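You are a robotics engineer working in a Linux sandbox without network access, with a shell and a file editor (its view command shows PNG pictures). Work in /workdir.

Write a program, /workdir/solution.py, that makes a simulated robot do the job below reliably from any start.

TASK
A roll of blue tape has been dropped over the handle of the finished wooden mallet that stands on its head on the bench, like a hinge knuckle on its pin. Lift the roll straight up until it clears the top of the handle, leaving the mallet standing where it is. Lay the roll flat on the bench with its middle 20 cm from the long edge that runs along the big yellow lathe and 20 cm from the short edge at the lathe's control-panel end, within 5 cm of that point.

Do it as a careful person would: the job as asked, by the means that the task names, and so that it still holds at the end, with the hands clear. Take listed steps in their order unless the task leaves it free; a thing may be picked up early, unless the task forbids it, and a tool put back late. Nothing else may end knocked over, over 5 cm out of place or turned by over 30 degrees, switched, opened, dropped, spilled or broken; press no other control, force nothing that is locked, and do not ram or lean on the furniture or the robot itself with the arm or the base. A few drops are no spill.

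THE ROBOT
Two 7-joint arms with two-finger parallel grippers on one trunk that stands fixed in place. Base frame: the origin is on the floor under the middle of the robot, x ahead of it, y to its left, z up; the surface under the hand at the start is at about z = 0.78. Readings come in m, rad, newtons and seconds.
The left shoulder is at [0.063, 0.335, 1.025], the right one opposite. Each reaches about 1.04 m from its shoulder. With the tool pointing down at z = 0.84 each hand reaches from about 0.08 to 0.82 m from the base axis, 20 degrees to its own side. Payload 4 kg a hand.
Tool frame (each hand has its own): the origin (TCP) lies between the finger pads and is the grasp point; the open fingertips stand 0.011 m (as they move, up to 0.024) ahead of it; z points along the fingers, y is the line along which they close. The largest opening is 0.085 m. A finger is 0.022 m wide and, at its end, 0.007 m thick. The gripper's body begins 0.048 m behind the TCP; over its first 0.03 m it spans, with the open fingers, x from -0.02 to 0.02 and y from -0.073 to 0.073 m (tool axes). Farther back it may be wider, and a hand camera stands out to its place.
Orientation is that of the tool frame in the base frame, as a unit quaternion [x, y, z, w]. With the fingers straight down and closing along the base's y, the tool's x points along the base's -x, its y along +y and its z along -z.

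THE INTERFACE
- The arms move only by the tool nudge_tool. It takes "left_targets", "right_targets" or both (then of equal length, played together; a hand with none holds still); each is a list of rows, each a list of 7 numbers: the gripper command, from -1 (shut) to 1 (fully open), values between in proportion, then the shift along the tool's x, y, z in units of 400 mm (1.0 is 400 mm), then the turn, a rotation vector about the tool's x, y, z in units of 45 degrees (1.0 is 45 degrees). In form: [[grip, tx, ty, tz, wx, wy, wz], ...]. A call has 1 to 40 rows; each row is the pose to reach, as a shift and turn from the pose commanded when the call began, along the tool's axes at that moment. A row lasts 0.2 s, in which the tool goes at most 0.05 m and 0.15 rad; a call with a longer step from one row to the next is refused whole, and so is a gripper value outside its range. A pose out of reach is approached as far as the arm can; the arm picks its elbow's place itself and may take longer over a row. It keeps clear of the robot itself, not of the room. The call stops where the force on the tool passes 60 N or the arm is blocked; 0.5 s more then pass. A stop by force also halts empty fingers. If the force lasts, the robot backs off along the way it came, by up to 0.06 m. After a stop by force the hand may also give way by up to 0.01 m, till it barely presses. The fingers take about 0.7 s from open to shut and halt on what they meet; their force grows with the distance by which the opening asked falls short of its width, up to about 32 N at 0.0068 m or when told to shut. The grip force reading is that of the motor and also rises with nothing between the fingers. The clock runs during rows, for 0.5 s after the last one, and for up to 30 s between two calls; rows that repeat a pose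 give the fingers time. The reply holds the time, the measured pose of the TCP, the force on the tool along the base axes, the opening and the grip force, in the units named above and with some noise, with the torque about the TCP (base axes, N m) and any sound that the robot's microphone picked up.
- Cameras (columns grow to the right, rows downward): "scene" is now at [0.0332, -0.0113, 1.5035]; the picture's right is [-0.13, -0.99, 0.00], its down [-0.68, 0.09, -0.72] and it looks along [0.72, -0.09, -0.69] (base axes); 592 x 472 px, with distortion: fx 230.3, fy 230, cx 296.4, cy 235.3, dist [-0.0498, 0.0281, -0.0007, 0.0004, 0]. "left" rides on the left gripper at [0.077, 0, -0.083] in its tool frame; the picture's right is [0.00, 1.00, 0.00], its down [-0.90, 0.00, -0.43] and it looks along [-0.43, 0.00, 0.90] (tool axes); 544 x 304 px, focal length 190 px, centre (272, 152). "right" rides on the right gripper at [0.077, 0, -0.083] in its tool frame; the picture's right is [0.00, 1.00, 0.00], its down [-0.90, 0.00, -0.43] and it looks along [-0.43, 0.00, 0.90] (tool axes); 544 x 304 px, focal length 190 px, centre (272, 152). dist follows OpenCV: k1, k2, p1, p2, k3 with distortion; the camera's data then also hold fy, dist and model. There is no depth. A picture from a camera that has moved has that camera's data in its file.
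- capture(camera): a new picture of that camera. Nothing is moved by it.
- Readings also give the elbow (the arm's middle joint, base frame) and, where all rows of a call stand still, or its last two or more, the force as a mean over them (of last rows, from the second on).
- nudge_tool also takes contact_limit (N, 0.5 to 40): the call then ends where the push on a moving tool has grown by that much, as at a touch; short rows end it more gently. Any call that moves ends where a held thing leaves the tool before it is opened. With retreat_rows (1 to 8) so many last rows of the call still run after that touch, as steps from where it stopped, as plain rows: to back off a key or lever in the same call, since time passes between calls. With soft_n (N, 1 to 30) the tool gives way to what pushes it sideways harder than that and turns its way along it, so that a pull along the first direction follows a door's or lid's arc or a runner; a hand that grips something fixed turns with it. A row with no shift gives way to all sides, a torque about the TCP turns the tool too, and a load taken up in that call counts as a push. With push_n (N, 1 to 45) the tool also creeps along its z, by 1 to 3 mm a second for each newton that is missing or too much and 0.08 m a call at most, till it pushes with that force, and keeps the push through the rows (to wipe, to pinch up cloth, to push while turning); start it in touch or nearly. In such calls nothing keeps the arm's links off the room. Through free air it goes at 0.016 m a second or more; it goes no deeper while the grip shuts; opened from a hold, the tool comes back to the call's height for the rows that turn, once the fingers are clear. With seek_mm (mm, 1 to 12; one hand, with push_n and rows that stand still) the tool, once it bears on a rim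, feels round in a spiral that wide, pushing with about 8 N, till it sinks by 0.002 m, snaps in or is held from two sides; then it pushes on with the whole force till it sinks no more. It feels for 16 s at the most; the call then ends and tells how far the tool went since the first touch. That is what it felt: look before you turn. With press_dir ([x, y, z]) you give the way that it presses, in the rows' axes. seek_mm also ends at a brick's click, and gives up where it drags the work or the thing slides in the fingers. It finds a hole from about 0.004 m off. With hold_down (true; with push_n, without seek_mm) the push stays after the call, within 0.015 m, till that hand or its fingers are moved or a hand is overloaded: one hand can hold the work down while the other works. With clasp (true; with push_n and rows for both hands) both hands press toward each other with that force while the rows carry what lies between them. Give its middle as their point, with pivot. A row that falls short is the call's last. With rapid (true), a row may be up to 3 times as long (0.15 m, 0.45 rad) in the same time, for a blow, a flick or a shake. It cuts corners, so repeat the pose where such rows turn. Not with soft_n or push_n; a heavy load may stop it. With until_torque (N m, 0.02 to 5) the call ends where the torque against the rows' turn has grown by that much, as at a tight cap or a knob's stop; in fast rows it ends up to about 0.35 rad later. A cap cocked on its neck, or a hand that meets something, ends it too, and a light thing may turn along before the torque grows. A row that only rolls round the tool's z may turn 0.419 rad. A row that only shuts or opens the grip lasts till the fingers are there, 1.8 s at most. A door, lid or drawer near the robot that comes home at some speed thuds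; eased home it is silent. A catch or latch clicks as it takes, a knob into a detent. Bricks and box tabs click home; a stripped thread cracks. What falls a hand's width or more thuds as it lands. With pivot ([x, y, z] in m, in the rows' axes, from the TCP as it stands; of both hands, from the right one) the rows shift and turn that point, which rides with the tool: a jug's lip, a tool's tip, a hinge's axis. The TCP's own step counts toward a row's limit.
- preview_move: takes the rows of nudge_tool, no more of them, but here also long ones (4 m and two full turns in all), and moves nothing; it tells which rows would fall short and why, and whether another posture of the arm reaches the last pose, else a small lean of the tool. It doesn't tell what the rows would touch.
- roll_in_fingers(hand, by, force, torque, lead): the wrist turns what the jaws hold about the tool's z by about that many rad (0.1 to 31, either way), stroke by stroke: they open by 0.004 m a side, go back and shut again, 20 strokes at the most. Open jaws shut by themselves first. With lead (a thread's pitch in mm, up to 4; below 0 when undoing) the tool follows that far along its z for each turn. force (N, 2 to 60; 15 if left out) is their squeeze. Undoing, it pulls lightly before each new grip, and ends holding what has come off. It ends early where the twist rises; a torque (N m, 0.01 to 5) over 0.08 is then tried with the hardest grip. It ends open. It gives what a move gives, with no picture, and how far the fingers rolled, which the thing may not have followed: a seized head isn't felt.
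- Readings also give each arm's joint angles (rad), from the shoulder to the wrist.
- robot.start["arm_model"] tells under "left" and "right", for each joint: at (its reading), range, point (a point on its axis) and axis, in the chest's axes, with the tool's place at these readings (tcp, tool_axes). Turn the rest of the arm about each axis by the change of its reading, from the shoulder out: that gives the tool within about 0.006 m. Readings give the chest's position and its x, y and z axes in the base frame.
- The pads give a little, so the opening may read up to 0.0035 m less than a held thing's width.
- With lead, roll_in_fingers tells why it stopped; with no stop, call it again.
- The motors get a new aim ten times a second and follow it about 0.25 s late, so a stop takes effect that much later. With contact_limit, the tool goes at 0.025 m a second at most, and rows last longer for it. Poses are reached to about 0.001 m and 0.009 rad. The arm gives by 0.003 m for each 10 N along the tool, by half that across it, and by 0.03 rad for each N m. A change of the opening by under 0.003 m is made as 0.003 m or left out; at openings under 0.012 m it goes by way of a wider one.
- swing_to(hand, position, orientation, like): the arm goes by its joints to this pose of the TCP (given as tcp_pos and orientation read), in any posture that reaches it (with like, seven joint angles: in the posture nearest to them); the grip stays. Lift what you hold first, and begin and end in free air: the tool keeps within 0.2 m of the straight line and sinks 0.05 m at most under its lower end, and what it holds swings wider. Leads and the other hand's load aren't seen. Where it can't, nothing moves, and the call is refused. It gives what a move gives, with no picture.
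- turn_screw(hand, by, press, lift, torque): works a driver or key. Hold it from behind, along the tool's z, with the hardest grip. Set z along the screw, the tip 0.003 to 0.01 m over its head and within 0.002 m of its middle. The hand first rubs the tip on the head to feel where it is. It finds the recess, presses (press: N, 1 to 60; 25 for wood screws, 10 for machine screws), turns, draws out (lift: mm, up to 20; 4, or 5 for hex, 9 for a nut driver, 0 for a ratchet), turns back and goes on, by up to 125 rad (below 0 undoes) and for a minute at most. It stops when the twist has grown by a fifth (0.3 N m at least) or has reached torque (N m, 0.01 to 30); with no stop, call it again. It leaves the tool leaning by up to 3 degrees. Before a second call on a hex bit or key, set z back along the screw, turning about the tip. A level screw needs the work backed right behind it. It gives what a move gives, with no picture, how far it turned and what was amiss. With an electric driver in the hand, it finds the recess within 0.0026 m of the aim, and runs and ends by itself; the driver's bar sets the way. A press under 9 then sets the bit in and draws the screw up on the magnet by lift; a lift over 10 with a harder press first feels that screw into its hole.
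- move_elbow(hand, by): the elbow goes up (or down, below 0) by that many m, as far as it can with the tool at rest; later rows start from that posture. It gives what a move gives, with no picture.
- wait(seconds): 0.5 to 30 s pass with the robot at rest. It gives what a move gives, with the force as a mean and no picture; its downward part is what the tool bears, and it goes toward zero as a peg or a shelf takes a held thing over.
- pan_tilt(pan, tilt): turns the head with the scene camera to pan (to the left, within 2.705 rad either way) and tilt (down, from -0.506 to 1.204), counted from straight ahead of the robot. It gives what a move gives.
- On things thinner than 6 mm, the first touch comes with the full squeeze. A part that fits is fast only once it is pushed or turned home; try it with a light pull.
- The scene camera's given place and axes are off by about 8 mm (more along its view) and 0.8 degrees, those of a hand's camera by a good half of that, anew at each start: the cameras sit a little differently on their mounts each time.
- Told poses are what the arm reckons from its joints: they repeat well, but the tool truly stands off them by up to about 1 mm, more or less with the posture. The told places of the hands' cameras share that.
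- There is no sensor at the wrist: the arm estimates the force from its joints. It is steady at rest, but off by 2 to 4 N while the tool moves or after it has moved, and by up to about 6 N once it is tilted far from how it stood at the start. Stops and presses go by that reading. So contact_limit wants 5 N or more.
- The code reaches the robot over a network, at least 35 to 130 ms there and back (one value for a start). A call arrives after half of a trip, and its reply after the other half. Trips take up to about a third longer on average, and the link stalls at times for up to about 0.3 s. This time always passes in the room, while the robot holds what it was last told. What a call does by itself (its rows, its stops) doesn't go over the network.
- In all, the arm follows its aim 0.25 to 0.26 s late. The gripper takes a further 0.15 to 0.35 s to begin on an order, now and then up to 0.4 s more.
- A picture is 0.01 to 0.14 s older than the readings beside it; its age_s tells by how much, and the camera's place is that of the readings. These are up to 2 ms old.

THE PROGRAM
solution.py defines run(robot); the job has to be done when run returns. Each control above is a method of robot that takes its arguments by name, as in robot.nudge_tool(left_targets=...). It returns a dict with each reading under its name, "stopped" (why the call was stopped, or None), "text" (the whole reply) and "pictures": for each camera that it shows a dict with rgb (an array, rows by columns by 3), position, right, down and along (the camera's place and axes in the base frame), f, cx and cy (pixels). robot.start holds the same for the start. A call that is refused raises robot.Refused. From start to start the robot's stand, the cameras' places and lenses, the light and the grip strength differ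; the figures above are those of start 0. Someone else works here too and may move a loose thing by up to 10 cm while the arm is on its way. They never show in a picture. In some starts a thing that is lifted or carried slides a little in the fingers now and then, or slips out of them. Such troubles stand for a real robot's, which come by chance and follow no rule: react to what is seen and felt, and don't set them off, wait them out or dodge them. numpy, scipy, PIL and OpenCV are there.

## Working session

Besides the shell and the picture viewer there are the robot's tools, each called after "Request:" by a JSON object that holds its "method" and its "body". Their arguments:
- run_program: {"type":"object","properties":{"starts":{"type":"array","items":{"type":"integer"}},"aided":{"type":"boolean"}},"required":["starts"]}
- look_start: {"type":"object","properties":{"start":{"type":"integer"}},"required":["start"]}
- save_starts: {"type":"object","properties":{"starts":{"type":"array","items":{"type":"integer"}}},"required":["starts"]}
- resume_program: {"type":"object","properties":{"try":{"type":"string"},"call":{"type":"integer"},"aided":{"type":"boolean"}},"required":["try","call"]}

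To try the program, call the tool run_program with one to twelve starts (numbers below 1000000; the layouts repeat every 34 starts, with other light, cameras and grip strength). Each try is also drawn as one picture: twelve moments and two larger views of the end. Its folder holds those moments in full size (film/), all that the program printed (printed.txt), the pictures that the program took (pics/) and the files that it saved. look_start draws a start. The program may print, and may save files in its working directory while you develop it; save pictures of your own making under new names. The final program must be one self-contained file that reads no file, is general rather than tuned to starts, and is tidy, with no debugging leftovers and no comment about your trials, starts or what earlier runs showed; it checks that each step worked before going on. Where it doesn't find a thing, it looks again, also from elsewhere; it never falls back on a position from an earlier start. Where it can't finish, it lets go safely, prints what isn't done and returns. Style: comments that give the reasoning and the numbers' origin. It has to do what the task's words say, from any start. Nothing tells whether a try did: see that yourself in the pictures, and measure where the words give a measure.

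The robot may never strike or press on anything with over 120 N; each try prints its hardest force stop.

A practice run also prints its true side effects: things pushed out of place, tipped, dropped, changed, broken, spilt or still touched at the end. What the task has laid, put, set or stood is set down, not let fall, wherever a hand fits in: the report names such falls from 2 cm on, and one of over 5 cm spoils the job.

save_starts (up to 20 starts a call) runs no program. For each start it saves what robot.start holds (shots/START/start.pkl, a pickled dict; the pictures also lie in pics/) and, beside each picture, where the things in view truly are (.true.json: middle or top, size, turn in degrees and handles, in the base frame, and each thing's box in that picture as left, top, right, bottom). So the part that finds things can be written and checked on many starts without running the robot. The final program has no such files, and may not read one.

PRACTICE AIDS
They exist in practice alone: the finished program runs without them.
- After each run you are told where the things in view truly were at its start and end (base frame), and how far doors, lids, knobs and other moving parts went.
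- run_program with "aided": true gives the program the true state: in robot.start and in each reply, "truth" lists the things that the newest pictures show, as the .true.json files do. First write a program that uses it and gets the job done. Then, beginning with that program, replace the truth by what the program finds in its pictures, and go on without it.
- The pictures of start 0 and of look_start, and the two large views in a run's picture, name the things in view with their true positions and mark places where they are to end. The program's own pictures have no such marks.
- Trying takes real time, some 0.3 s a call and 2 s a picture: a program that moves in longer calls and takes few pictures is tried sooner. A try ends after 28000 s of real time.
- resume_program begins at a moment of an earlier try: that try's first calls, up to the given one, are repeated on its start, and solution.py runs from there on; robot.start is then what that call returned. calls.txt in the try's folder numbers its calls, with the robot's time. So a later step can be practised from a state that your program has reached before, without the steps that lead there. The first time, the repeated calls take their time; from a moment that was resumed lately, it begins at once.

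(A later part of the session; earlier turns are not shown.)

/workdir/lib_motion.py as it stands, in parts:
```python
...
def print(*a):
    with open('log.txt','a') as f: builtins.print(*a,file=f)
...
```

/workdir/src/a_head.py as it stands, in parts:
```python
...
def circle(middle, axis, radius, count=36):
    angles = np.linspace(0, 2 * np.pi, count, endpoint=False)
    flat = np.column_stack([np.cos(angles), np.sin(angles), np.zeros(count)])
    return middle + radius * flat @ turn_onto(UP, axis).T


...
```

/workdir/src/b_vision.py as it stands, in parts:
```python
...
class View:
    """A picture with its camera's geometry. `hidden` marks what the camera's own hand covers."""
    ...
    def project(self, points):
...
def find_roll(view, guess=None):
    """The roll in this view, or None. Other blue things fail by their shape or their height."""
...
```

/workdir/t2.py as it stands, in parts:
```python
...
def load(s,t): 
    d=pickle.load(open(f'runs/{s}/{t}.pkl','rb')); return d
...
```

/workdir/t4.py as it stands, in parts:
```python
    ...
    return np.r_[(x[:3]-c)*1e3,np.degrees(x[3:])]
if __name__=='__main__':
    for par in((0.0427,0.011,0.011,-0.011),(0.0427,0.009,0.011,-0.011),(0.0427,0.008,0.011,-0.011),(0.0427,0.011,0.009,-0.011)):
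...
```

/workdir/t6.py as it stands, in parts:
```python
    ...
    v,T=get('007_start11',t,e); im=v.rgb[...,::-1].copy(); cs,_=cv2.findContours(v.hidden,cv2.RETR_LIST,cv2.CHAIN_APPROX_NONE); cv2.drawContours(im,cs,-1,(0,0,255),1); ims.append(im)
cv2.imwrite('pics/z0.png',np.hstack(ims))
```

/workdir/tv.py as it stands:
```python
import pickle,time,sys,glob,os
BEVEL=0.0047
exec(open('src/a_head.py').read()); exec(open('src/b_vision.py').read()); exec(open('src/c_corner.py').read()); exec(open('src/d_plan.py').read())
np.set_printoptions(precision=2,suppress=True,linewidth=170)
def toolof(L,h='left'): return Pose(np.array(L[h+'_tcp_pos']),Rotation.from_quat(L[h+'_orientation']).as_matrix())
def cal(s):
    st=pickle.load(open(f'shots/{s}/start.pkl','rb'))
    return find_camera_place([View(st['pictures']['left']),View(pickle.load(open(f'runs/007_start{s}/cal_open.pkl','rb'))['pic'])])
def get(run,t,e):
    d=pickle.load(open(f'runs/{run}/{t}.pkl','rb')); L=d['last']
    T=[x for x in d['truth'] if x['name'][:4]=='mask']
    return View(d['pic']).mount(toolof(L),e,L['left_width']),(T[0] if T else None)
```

```bash
cd /workdir; wc -l src/*; cut -c1-190 runs/010_start3/log.txt
```

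```text
  111 src/a_head.py
  196 src/b_vision.py
   53 src/c_corner.py
  267 src/d_plan.py
  328 src/e_act.py
  955 total
   0.0     find_roll #0 Roll([ 0.5889 -0.0215  0.9126] tilt 2.5)  0.12s
   0.0     find_corner #0 Corner([1.0249 0.2325 0.78  ] 0.0)  0.23s
   5.8       move right 24 [0.3442, -0.3826, 1.1766] w 0.0851 F [-0.3, -2.2, 1.3] j [ 0.2 -0.1  0.3  1.5  0.   1.7  0.5] 
   7.6       move right 6 [0.3411, -0.4473, 1.1759] w 0.0851 F [-0.4, 0.2, -0.9] j [ 0.  -0.   0.4  1.5  0.   1.7 -0. ] 
  13.0       move left 24 [0.5131, 0.0295, 1.1344] w 0.0851 F [-1.3, 2.3, 1.7] j [ 0.6  0.2  0.1  1.5 -0.   0.9  0.3] 
  14.1       move left 3 [0.534, 0.0169, 1.1282] w 0.0851 F [0.0, 2.4, 0.2] j [ 0.7  0.2  0.1  1.5 -0.   0.8  0.1] 
  16.7       move left 6 [0.7573, 0.0588, 1.1307] w 0.0851 F [-0.8, 2.0, -0.3] j [ 0.4  0.7  0.2  0.7 -0.2  1.2  0.1] 
  16.7     find_camera_place #2 (array([ 0.0767, -0.0007, -0.0765]), np.float64(0.5031293630599976))  0.35s
  16.7     find_corner #3 Corner([0.9949 0.2305 0.78  ] 0.0)  0.18s
  16.7 survey -> None 
  16.7     find_roll #4 None  mallet [0.58, -0.02, 0.92] 0.06s
  18.3       move left 1 [0.7285, 0.0577, 1.1281] w 0.0851 F [1.0, 0.6, 0.7] j [ 0.5  0.6  0.2  0.9 -0.2  1.1  0.1] 
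  18.3     find_roll #5 Roll([ 0.5775 -0.019   0.9081] tilt 2.9) err [-2.5  1.  -1.9] true tilt 0 mallet [0.58, -0.02, 0.92] 0.07s
  18.3 locate -> Roll([ 0.5775 -0.019   0.9081] tilt 2.9) 
  22.8       move left 9 [0.5716, 0.0662, 0.9869] w 0.0348 F [-1.5, 0.7, 0.6] j [ 0.4  0.4  0.1  1.7 -0.5  0.7 -0. ] 
  22.8 approach -> Grip(side 90 tip 22 lean 20 d 0.015 flip 0) 
  22.8     find_roll #6 Roll([ 0.5789 -0.021   0.9083] tilt 1.4) err [-1.1 -1.  -1.7] true tilt 0 mallet [0.58, -0.02, 0.92] 0.06s
  25.0       move left 4 [0.5731, 0.0426, 0.9463] w 0.0348 F [-0.1, 1.4, 0.4] j [ 0.5  0.5  0.1  1.7 -0.5  0.5 -0. ] 
  25.0     find_roll #7 Roll([ 0.5794 -0.0205  0.9086] tilt 1.0) err [-0.6 -0.5 -1.4] true tilt 0 mallet [0.58, -0.02, 0.92] 0.05s
  26.9       move left 5 [0.5738, 0.0346, 0.925] w 0.0348 F [0.6, 1.3, 0.9] j [ 0.5  0.5  0.1  1.7 -0.5  0.5 -0. ] 
  26.9     find_roll #8 Roll([ 0.5797 -0.0205  0.9091] tilt 0.9) err [-0.3 -0.5 -0.9] true tilt 0 mallet [0.58, -0.02, 0.92] 0.06s
  28.2       move left 1 [0.573, 0.0342, 0.9251] w 0.0278 F [-1.1, 0.6, 2.5] j [ 0.5  0.5  0.1  1.7 -0.5  0.5 -0. ] 
  29.3       move left 3 [0.5732, 0.0392, 0.9231] w 0.0204 F [-0.9, 2.1, 1.5] j [ 0.5  0.5  0.1  1.8 -0.5  0.5 -0. ] 
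  29.3 take -> True 
  31.9       move left 10 [0.5692, 0.0356, 1.1275] w 0.0204 F [-0.7, 1.8, -0.8] j [ 0.6  0.3  0.2  1.3 -0.3  1.  -0.3] 
  31.9     find_roll #9 Roll([ 0.5742 -0.0174  1.1183] tilt 16.5) err [ 0.2 -0.4 -1.7] true tilt 16 mallet [0.58, -0.02, 0.92] 0.07s
  31.9 check_hold -> True depth(mid tip) 11.5 mm, misalign 6.0 deg, w 0.0204
  31.9 lift_off -> True 
  35.1       move left 11 [0.782, 0.0763, 0.8759] w 0.0 F [0.0, 1.2, 1.4] j [ 0.4  1.   0.3  0.8 -0.3  1.  -0.2] stopped in row 11 (left hand): the held thing left the tool;
          short by [-0.0084 -0.0024  0.0144] 0.013
  35.1 check_hold -> False 
  35.1 lay -> False 
  37.1       move left 7 [0.717, 0.0999, 1.1289] w 0.0851 F [0.5, 0.4, -0.5] j [ 0.4  0.5  0.2  1.1 -0.2  1.   0.1] 
  39.7     find_roll #11 Roll([ 0.7569 -0.0376  0.7925] tilt 5.2) err [-3.1  0.4 -0.5] true tilt 180 mallet [0.58, -0.02, 0.92] 0.06s
  41.8       move left 3 [0.6942, -0.0025, 1.1291] w 0.0851 F [-1.0, 0.0, -0.4] j [ 0.6  0.6  0.2  0.9 -0.1  1.1  0.1] 
  41.8     find_roll #12 Roll([0.7516 0.001  0.795 ] tilt 2.4) err [-2.4  1.   1. ] true tilt 179 mallet [0.58, -0.02, 0.92] 0.05s
  41.8 locate -> Roll([0.7516 0.001  0.795 ] tilt 2.4) 
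  44.6       move left 7 [0.7244, -0.0327, 0.8825] w 0.034 F [-0.3, 1.2, 0.3] j [ 0.5  1.   0.1  0.9 -0.2  0.9  0.1] 
  44.6 approach -> Grip(side -120 tip 0 lean -20 d 0.022 flip 0) 
  44.6     find_roll #13 Roll([0.7552 0.0433 0.7927] tilt 1.7) err [ 0.2  1.3 -0.3] true tilt 179 mallet [0.58, -0.02, 0.92] 0.07s
  44.6 take -> False 
  48.0       move left 10 [0.6646, -0.0011, 1.1275] w 0.0851 F [-0.8, 1.8, 0.6] j [ 0.6  0.5  0.2  1.1 -0.1  1.   0.1] 
  50.7     find_roll #15 Roll([0.7542 0.1125 0.791 ] tilt 1.8) err [-1.8  2.5 -2. ] true tilt 179 mallet [0.58, -0.02, 0.92] 0.03s
  52.1       move left 4 [0.6849, 0.1344, 1.1299] w 0.0851 F [0.6, 0.4, -0.2] j [ 0.4  0.4  0.2  1.2 -0.2  1.   0.1] 
  52.1     find_roll #16 Roll([0.75   0.1318 0.7962] tilt 2.9) err [-2.   0.8  2.2] true tilt 179 mallet [0.58, -0.02, 0.92] 0.04s
  52.1 locate -> Roll([0.75   0.1318 0.7962] tilt 2.9) 
  54.8       move left 7 [0.7585, 0.1832, 0.8801] w 0.034 F [0.9, 0.9, 1.6] j [ 0.3  0.9  0.2  1.1 -0.3  0.8  0.2] 
  54.8 approach -> Grip(side 75 tip 0 lean 20 d 0.022 flip 0) 
  54.8     find_roll #17 Roll([0.7427 0.1677 0.7932] tilt 1.8) err [-0.3  0.7  0.2] true tilt 180 mallet [0.58, -0.02, 0.92] 0.07s
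  54.8 take -> False 
  56.9       move left 7 [0.6914, 0.1976, 1.1279] w 0.0851 F [0.1, 2.1, -1.3] j [ 0.4  0.4  0.3  1.3 -0.2  0.9  0.1] 
  59.6     find_roll #19 Roll([0.7346 0.2031 0.7944] tilt 3.6) err [-2.4  1.1  0.4] true tilt 178 mallet [0.58, -0.02, 0.92] 0.04s
  60.6       move left 1 [0.6645, 0.2167, 1.1287] w 0.0851 F [0.9, 0.1, -0.3] j [ 0.4  0.3  0.3  1.3 -0.2  0.9  0.1] 
  60.6     find_roll #20 Roll([0.7349 0.2022 0.7933] tilt 1.3) err [-2.1  0.2 -0.7] true tilt 176 mallet [0.58, -0.02, 0.92] 0.05s
  60.6 locate -> Roll([0.7349 0.2022 0.7933] tilt 1.3) 
  63.9       move left 7 [0.7297, 0.2501, 0.8803] w 0.034 F [0.2, 1.5, -0.8] j [ 0.3  0.8  0.3  1.3 -0.2  0.8  0. ] 
  63.9 approach -> Grip(side 90 tip 0 lean 20 d 0.022 flip 0) 
  63.9     find_roll #21 Roll([0.7369 0.202  0.7927] tilt 2.6) err [-1.1  0.  -1.3] true tilt 177 mallet [0.58, -0.02, 0.92] 0.05s
  66.2       move left 4 [0.7322, 0.2486, 0.8309] w 0.034 F [-0.9, 2.4, 0.4] j [ 0.2  0.9  0.2  1.3 -0.3  0.7  0.1] 
  66.2     find_roll #22 Roll([0.7379 0.2018 0.7915] tilt 1.3) err [-0.1 -0.2 -2.5] true tilt 177 mallet [0.58, -0.02, 0.92] 0.06s
  67.9       move left 5 [0.7334, 0.2483, 0.807] w 0.034 F [0.7, 1.0, 1.5] j [ 0.3  0.9  0.2  1.3 -0.3  0.6  0.1] 
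  67.9     find_roll #23 Roll([0.7382 0.2022 0.7916] tilt 1.0) err [-0.8  0.2 -2.4] true tilt 177 mallet [0.58, -0.02, 0.92] 0.06s
  69.2       move left 1 [0.7333, 0.2484, 0.8072] w 0.0204 F [-0.2, 1.4, 1.2] j [ 0.3  0.9  0.3  1.3 -0.3  0.6  0.1] 
  70.8       move left 3 [0.7329, 0.2484, 0.8072] w 0.02 F [0.3, 2.0, 0.3] j [ 0.3  0.9  0.2  1.3 -0.3  0.6  0.1] 
  70.8 take -> True 
  72.3       move left 4 [0.7328, 0.2487, 0.8525] w 0.02 F [0.2, 1.4, -1.1] j [ 0.3  0.8  0.3  1.3 -0.3  0.7  0. ] 
  72.3     find_roll #24 Roll([0.7356 0.2025 0.8375] tilt 2.1) err [-0.4  0.5 -1.5] true tilt 178 mallet [0.58, -0.02, 0.92] 0.05s
  72.3 check_hold -> True depth(mid tip) 19.0 mm, misalign -1.2 deg, w 0.0200
  72.3 lift_from_bench -> True 
  74.0       move left 5 [0.7918, 0.0769, 0.8536] w 0.02 F [-0.1, 1.1, -0.7] j [ 0.5  1.1  0.4  0.8 -0.2  1.  -0.3] 
  74.0     find_roll #25 Roll([0.7952 0.0311 0.8372] tilt 0.4) err [ 0.2  0.1 -0.8] true tilt 179 mallet [0.58, -0.02, 0.92] 0.04s
  74.0 check_hold -> True depth(mid tip) 18.8 mm, misalign -1.3 deg, w 0.0200
  75.1       move left 2 [0.7912, 0.0753, 0.8244] w 0.0181 F [-0.6, 1.6, 3.1] j [ 0.5  1.1  0.4  0.8 -0.2  1.  -0.3] 
  76.3       move left 6 [0.7913, 0.0755, 0.8244] w 0.0181 F [-0.2, 2.3, 1.8] j [ 0.5  1.1  0.4  0.8 -0.2  1.  -0.3] stopped in row 3 (left hand): the force on the tool changed 
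          short by [-0.0003 -0.0007  0.0203] 0.005
  77.5       move left 1 [0.7913, 0.0754, 0.8243] w 0.034 F [0.1, 2.0, 1.2] j [ 0.5  1.1  0.4  0.8 -0.2  1.  -0.3] 
  79.2       move left 5 [0.7912, 0.0754, 0.8641] w 0.034 F [2.5, 2.0, 0.2] j [ 0.5  1.1  0.4  0.7 -0.2  1.  -0.3] 
  79.2 lay -> True 
  81.2       move left 7 [0.7258, 0.0996, 1.1286] w 0.0851 F [-0.4, 2.6, 0.0] j [ 0.5  0.6  0.2  1.  -0.2  1.   0.1] 
  83.8     find_roll #27 Roll([0.7932 0.0301 0.7913] tilt 1.6) err [-2.8  1.1 -0.7] true tilt 180 mallet [0.58, -0.02, 0.92] 0.05s
  84.9       move left 2 [0.727, 0.0579, 1.1282] w 0.0851 F [-0.8, 1.9, 1.9] j [ 0.5  0.6  0.2  0.9 -0.2  1.1  0.1] 
  84.9     find_roll #28 Roll([0.7935 0.0308 0.7921] tilt 1.3) err [-2.5  1.8  0.1] true tilt 180 mallet [0.58, -0.02, 0.92] 0.07s
  84.9 locate -> Roll([0.7935 0.0308 0.7921] tilt 1.3) 
  84.9 lies_in_place -> True 
```

View /workdir/runs/010_start3/film.png

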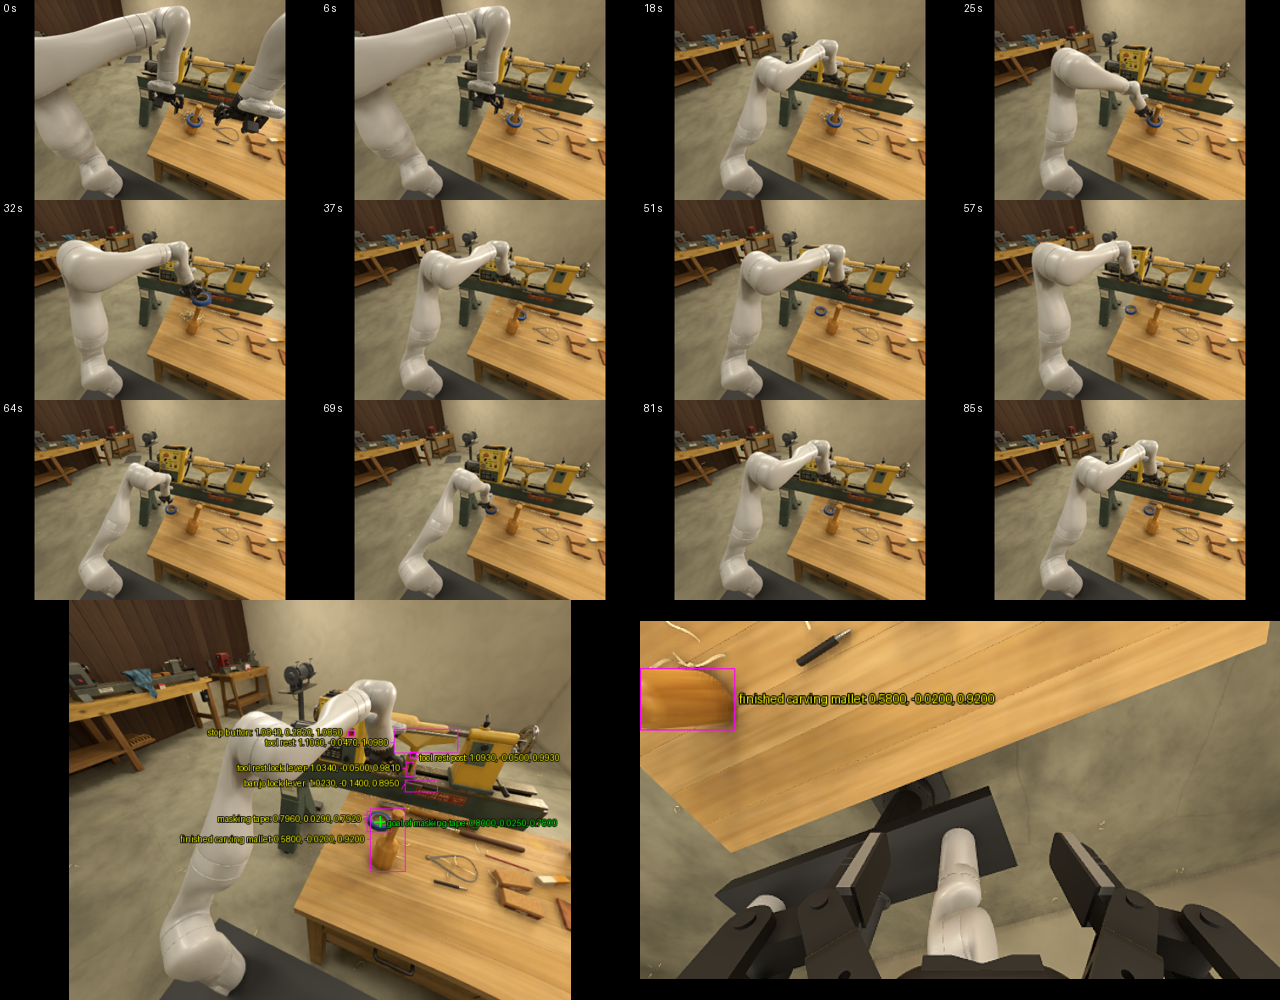

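```bash
cd /workdir; cat > sv.py <<'E'
import sys,pickle,glob
from tv import *
run=sys.argv[1]; ids=[int(a) for a in sys.argv[2].split(',')]; crop=len(sys.argv)>3
ims=[]
for i in ids:
    d=pickle.load(open(f'runs/{run}/v{i:02d}.pkl','rb')); v=View.__new__(View); v.__dict__=d['v']; im=v.rgb[...,::-1].copy()
    if crop:
        T=d['truth'].get('mask'); r=find_roll(v); c=np.array(T['centre']) if T else r.middle
        q=v.project(c); half=float(sys.argv[3])*v.focal/((c-v.eye)@v.axes[:,2]); k=190/half
        im=cv2.warpAffine(im,np.array([[k,0,190-k*q[0]],[0,k,190-k*q[1]]]),(380,380),flags=cv2.INTER_CUBIC)
    cv2.putText(im,str(i),(4,16),0,0.55,(0,0,255),2); ims.append(im)
n=4 if crop else 3
while len(ims)%n: ims.append(ims[0]*0)
cv2.imwrite('pics/z0.png',np.vstack([np.hstack(ims[i:i+n]) for i in range(0,len(ims),n)]))
E
python sv.py 010_start3 5,11,12,13,16,17,20,21 0.12; cut -c1-170 runs/010_start1/log.txt | grep -v "move " | tail -22
```

```text
   0.0     find_roll #0 Roll([ 0.5894 -0.0741  0.9044] tilt 3.9)  0.08s
   0.0     find_corner #0 Corner([1.0074 0.1799 0.78  ] 0.0)  0.22s
  16.3     find_camera_place #2 (array([ 0.0781,  0.001 , -0.0811]), np.float64(0.44540923833847046))  0.60s
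  16.3     find_corner #3 Corner([0.9954 0.1779 0.78  ] 0.0)  0.17s
  16.3 survey -> None 
  16.3     find_roll #4 Roll([ 0.5781 -0.0702  0.9106] tilt 4.6) err [-1.9 -0.2  0.6] true tilt 0 mallet [0.58, -0.07, 0.92] 0.07s
  16.3 locate -> Roll([ 0.5781 -0.0702  0.9106] tilt 4.6) 
  20.9 approach -> Grip(side 90 tip 16 lean 20 d 0.015 flip 0) 
  20.9     find_roll #5 Roll([ 0.579  -0.0712  0.9082] tilt 1.7) err [-1.  -1.2 -1.8] true tilt 0 mallet [0.58, -0.07, 0.92] 0.08s
  22.6     find_roll #6 Roll([ 0.5792 -0.071   0.9091] tilt 1.2) err [-0.8 -1.  -0.9] true tilt 0 mallet [0.58, -0.07, 0.92] 0.06s
  24.5     find_roll #7 Roll([ 0.5793 -0.0711  0.9095] tilt 1.0) err [-0.7 -0.1 -0.5] true tilt 0 mallet [0.58, -0.071, 0.921] 0.06s
  27.2 take -> True 
  29.8     find_roll #8 Roll([ 0.5719 -0.0628  1.1153] tilt 10.3) err [-1.1 -0.8 -0.7] true tilt 11 mallet [0.58, -0.07, 0.92] 0.07s
  29.8 check_hold -> True depth(mid tip) 13.1 mm, misalign 6.5 deg, w 0.0203
  29.8 lift_off -> True 
  33.2     find_roll #9 Roll([ 0.7954 -0.0237  0.8384] tilt 1.1) err [-0.6 -0.7  0.4] true tilt 1 mallet [0.58, -0.07, 0.92] 0.07s
  33.2 check_hold -> True depth(mid tip) 12.6 mm, misalign 5.8 deg, w 0.0203
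  39.8 lay -> True 
  44.9     find_roll #11 Roll([ 0.7968 -0.0208  0.7928] tilt 2.8) err [-0.2  0.2  0.8] true tilt 0 mallet [0.58, -0.07, 0.92] 0.05s
  46.3     find_roll #12 Roll([ 0.7956 -0.0207  0.7939] tilt 0.8) err [-1.4  0.3  1.9] true tilt 0 mallet [0.58, -0.07, 0.92] 0.07s
  46.3 locate -> Roll([ 0.7956 -0.0207  0.7939] tilt 0.8) 
  46.3 lies_in_place -> True 
```

View /workdir/pics/z0.png

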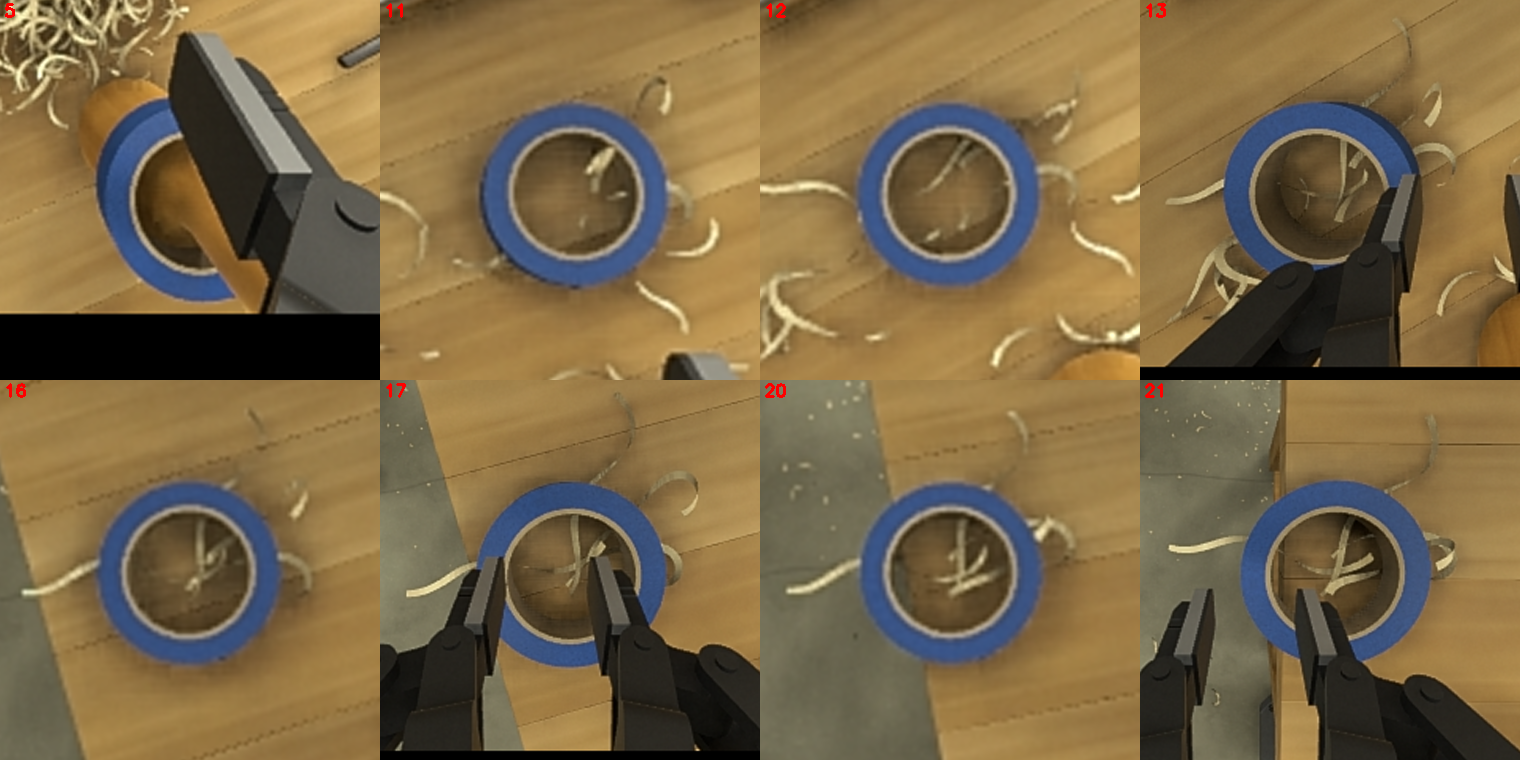

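```bash
cd /workdir; cat > plan.py <<'E'
import sys,pickle
from tv import *
def loadv(run,i):
    d=pickle.load(open(f'runs/{run}/v{i:02d}.pkl','rb')); v=View.__new__(View); v.__dict__=d['v']; return v,d
def planview(v,goal,half=0.2,cell=0.001,z=0.783):
    g=np.mgrid[half:-half:-cell,half:-half:-cell].transpose(1,2,0)
    px=v.project(np.dstack([g+goal[:2],np.full(g.shape[:2],z)]))
    return cv2.remap(v.rgb,px.astype('f4'),None,cv2.INTER_CUBIC)
if __name__=='__main__':
    ims=[]
    for a in sys.argv[1:]:
        run,i=a.split(':'); v,d=loadv(run,int(i)); goal=np.array(d['truth']['turn']['top'])+[.04,.42,0]
        im=planview(v,goal)[...,::-1].copy()
        for r in(56,38): cv2.circle(im,(200,200),r,(255,0,0),1)
        cv2.putText(im,a,(4,16),0,0.55,(0,0,255),2); ims.append(im)
    while len(ims)%4: ims.append(ims[0]*0)
    cv2.imwrite('pics/z0.png',np.vstack([np.hstack(ims[i:i+4]) for i in range(0,len(ims),4)]))
E
python plan.py 010_start1:3 010_start3:3 010_start1:12 010_start3:28
```

```text
(no output)
```

View /workdir/pics/z0.png

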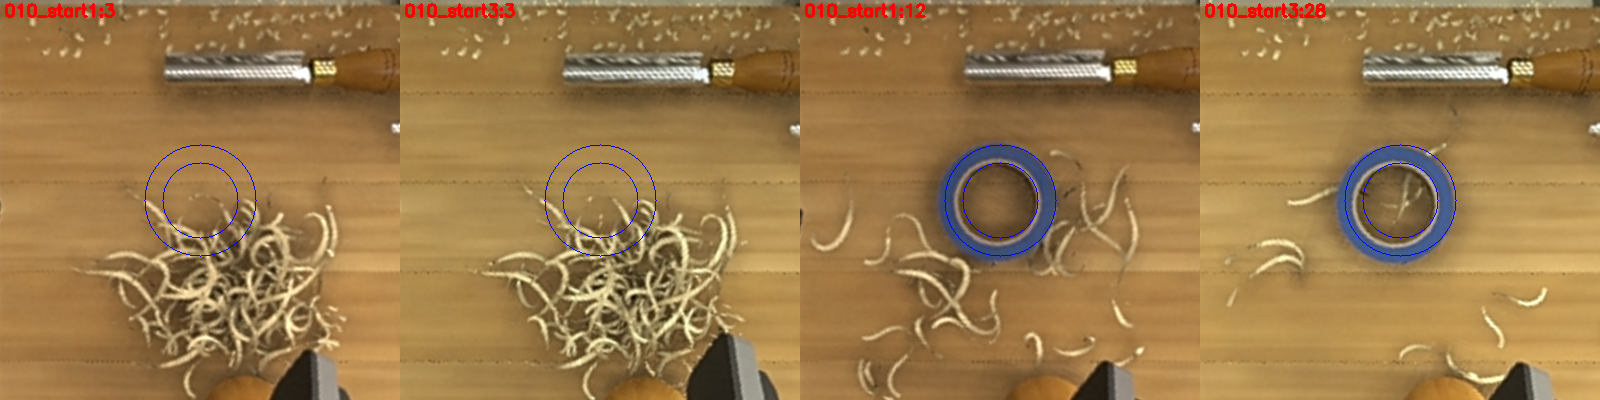

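```bash
cd /workdir; python - <<'E'
import pickle,os,numpy as np
from scipy.spatial.transform import Rotation
for run in [f'007_start{i}' for i in range(12)]+[f'008_start{i}' for i in (0,3,4,5,9)]:
    tags=['shut','up1','up2','over','low','touch'] if run[2]=='7' else ['shut','up0','up2','up4','c0','c1','c2','c3','touch']
    txt='';r0=None
    for t in tags:
        f=f'runs/{run}/{t}.pkl'
        if not os.path.exists(f): continue
        d=pickle.load(open(f,'rb')); L=d['last']; T=[x for x in d['truth'] if x['name'][:4]=='mask']
        if not T: txt+=' ?'; continue
        R=Rotation.from_quat(L['left_orientation']).as_matrix(); rel=R.T@(np.array(T[0]['centre'])-L['left_tcp_pos'])*1e3
        if r0 is None: r0=rel; t0=L['time_s']; txt+='F%d '%L['left_finger_force']; continue
        txt+=' %.0fs:%s/%.1f'%(L['time_s']-t0,str(np.round(rel-r0).astype(int)).replace('  ',' '),L['left_width']*1e3) if L['left_width']>0.01 else ' lost'
    dr=[]
    for t in('open','off','end'):
        f=f'runs/{run}/{t}.pkl'
        if os.path.exists(f):
            d=pickle.load(open(f,'rb')); T=[x for x in d['truth'] if x['name'][:4]=='mask']; G=[x for x in d['truth'] if x['name'][:4]=='turn']
            if T and G: dr.append(str(np.round((np.array(T[0]['centre'])-G[0]['top']-[.04,.42,0])[:2]*1e3).astype(int)))
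    print(run[2:],txt,'|',*dr)
E
```

```text
7_start0 F32  2s:[ 0 0 -1]/18.5 5s:[0 1 0]/18.5 8s:[-3 2 3]/18.5 lost lost | [ -77 -275] [ -77 -275] [ -77 -275]
7_start1 F41  2s:[0 0 0]/18.9 6s:[0 0 0]/18.9 10s:[ 0 0 -1]/18.9 15s:[ 0 0 -1]/18.9 18s:[ 0 0 -1]/18.9 | [2 2] [5 6] [4 7]
7_start2 F20  2s:[-1 0 0]/18.7 5s:[ 0 1 -1]/18.7 8s:[ 0 1 -1]/18.7 12s:[-1 1 -1]/18.7 15s:[-1 0 -2]/18.7 | [1 1] [1 1] [1 1]
7_start3 F43  2s:[0 0 0]/18.5 5s:[0 0 0]/18.5 9s:[-2 0 -1]/17.0 13s:[-3 0 -1]/17.0 15s:[-4 0 -3]/16.6 | [5 8] [12 13] [12 15]
7_start4 F27  2s:[0 0 1]/18.7 5s:[-1 0 0]/18.7 8s:[0 0 0]/18.7 12s:[ 8 -24 -1]/18.5 lost | [ 33 -15] [ 33 -15] [ 33 -15]
7_start5 F24  lost lost |
7_start6 F40  2s:[ 0 0 -1]/19.2 5s:[0 0 0]/19.2 9s:[-1 0 0]/19.2 12s:[-1 0 0]/19.2 15s:[-1 0 0]/18.9 | [-1  1] [-1  1] [-1  1]
7_start7 F38  2s:[ 0 -1 0]/19.2 6s:[ 0 -1 0]/19.2 9s:[-2 0 -2]/17.6 13s:[-3 0 -1]/17.6 16s:[-2 0 -1]/17.6 | [-2  5] [1 8] [ 2 10]
7_start8 F20  2s:[ 0 -1 -1]/18.9 6s:[-1 0 -1]/18.9 9s:[-1 1 -1]/18.9 12s:[ 0 0 -1]/18.9 15s:[ 0 0 -1]/18.9 | [-1 -1] [-1 -1] [-1 -1]
7_start9 F20  lost lost |
7_start10 F27  2s:[-1 0 1]/17.7 5s:[-1 1 0]/17.7 8s:[-1 1 1]/17.7 12s:[-2 1 1]/17.7 15s:[-2 0 0]/17.7 | [8 1] [15 11] [15 11]
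7_start11 F32  2s:[0 0 0]/19.5 5s:[ 0 -1 -1]/18.0 9s:[ 0 -1 0]/18.0 12s:[ 0 -1 -1]/18.0 15s:[-1 -1 -2]/18.0 | [1 2]
8_start0 F31  1s:[0 0 0]/17.6 lost |
8_start3 F43  1s:[ 0 -1 0]/17.8 4s:[ 0 -1 -1]/17.8 8s:[0 0 0]/17.8 11s:[ 1 -1 -2]/17.8 13s:[0 0 0]/17.8 15s:[ 1 -1 0]/17.8 18s:[ 1 -1 0]/17.8 24s:[ 0 -1 0]/17.8 | [26 15] [26 15] [26 15]
8_start4 F27  1s:[ 1 -2 -2]/17.6 4s:[ 2 -2 -3]/16.7 8s:[ 1 -2 -4]/16.7 10s:[ 2 -2 -4]/16.7 13s:[ 1 -1 -4]/16.7 14s:[ 1 -2 -4]/16.7 17s:[ 1 -2 -4]/16.7 24s:[ 1 -2 -5]/16.7 | [35 16] [42 30] [48 50]
8_start5 F23  1s:[0 0 0]/18.1 4s:[0 0 0]/18.1 8s:[ 0 0 -1]/18.1 11s:[ 0 -1 -1]/18.1 14s:[ 0 0 -1]/18.1 16s:[ 0 -1 -1]/18.1 19s:[ 0 -1 -1]/18.1 28s:[-1 -1 -1]/17.5 | [-9 40] [-9 40] [-9 40]
8_start9 F21  1s:[ 1 -1 0]/17.7 4s:[ 1 -1 -1]/17.7 8s:[ 1 -2 -2]/17.3 10s:[ 1 -1 -2]/17.3 12s:[ 1 -1 -3]/17.3 14s:[ 1 -1 -2]/17.3 17s:[ 0 -1 -2]/17.3 lost |
```

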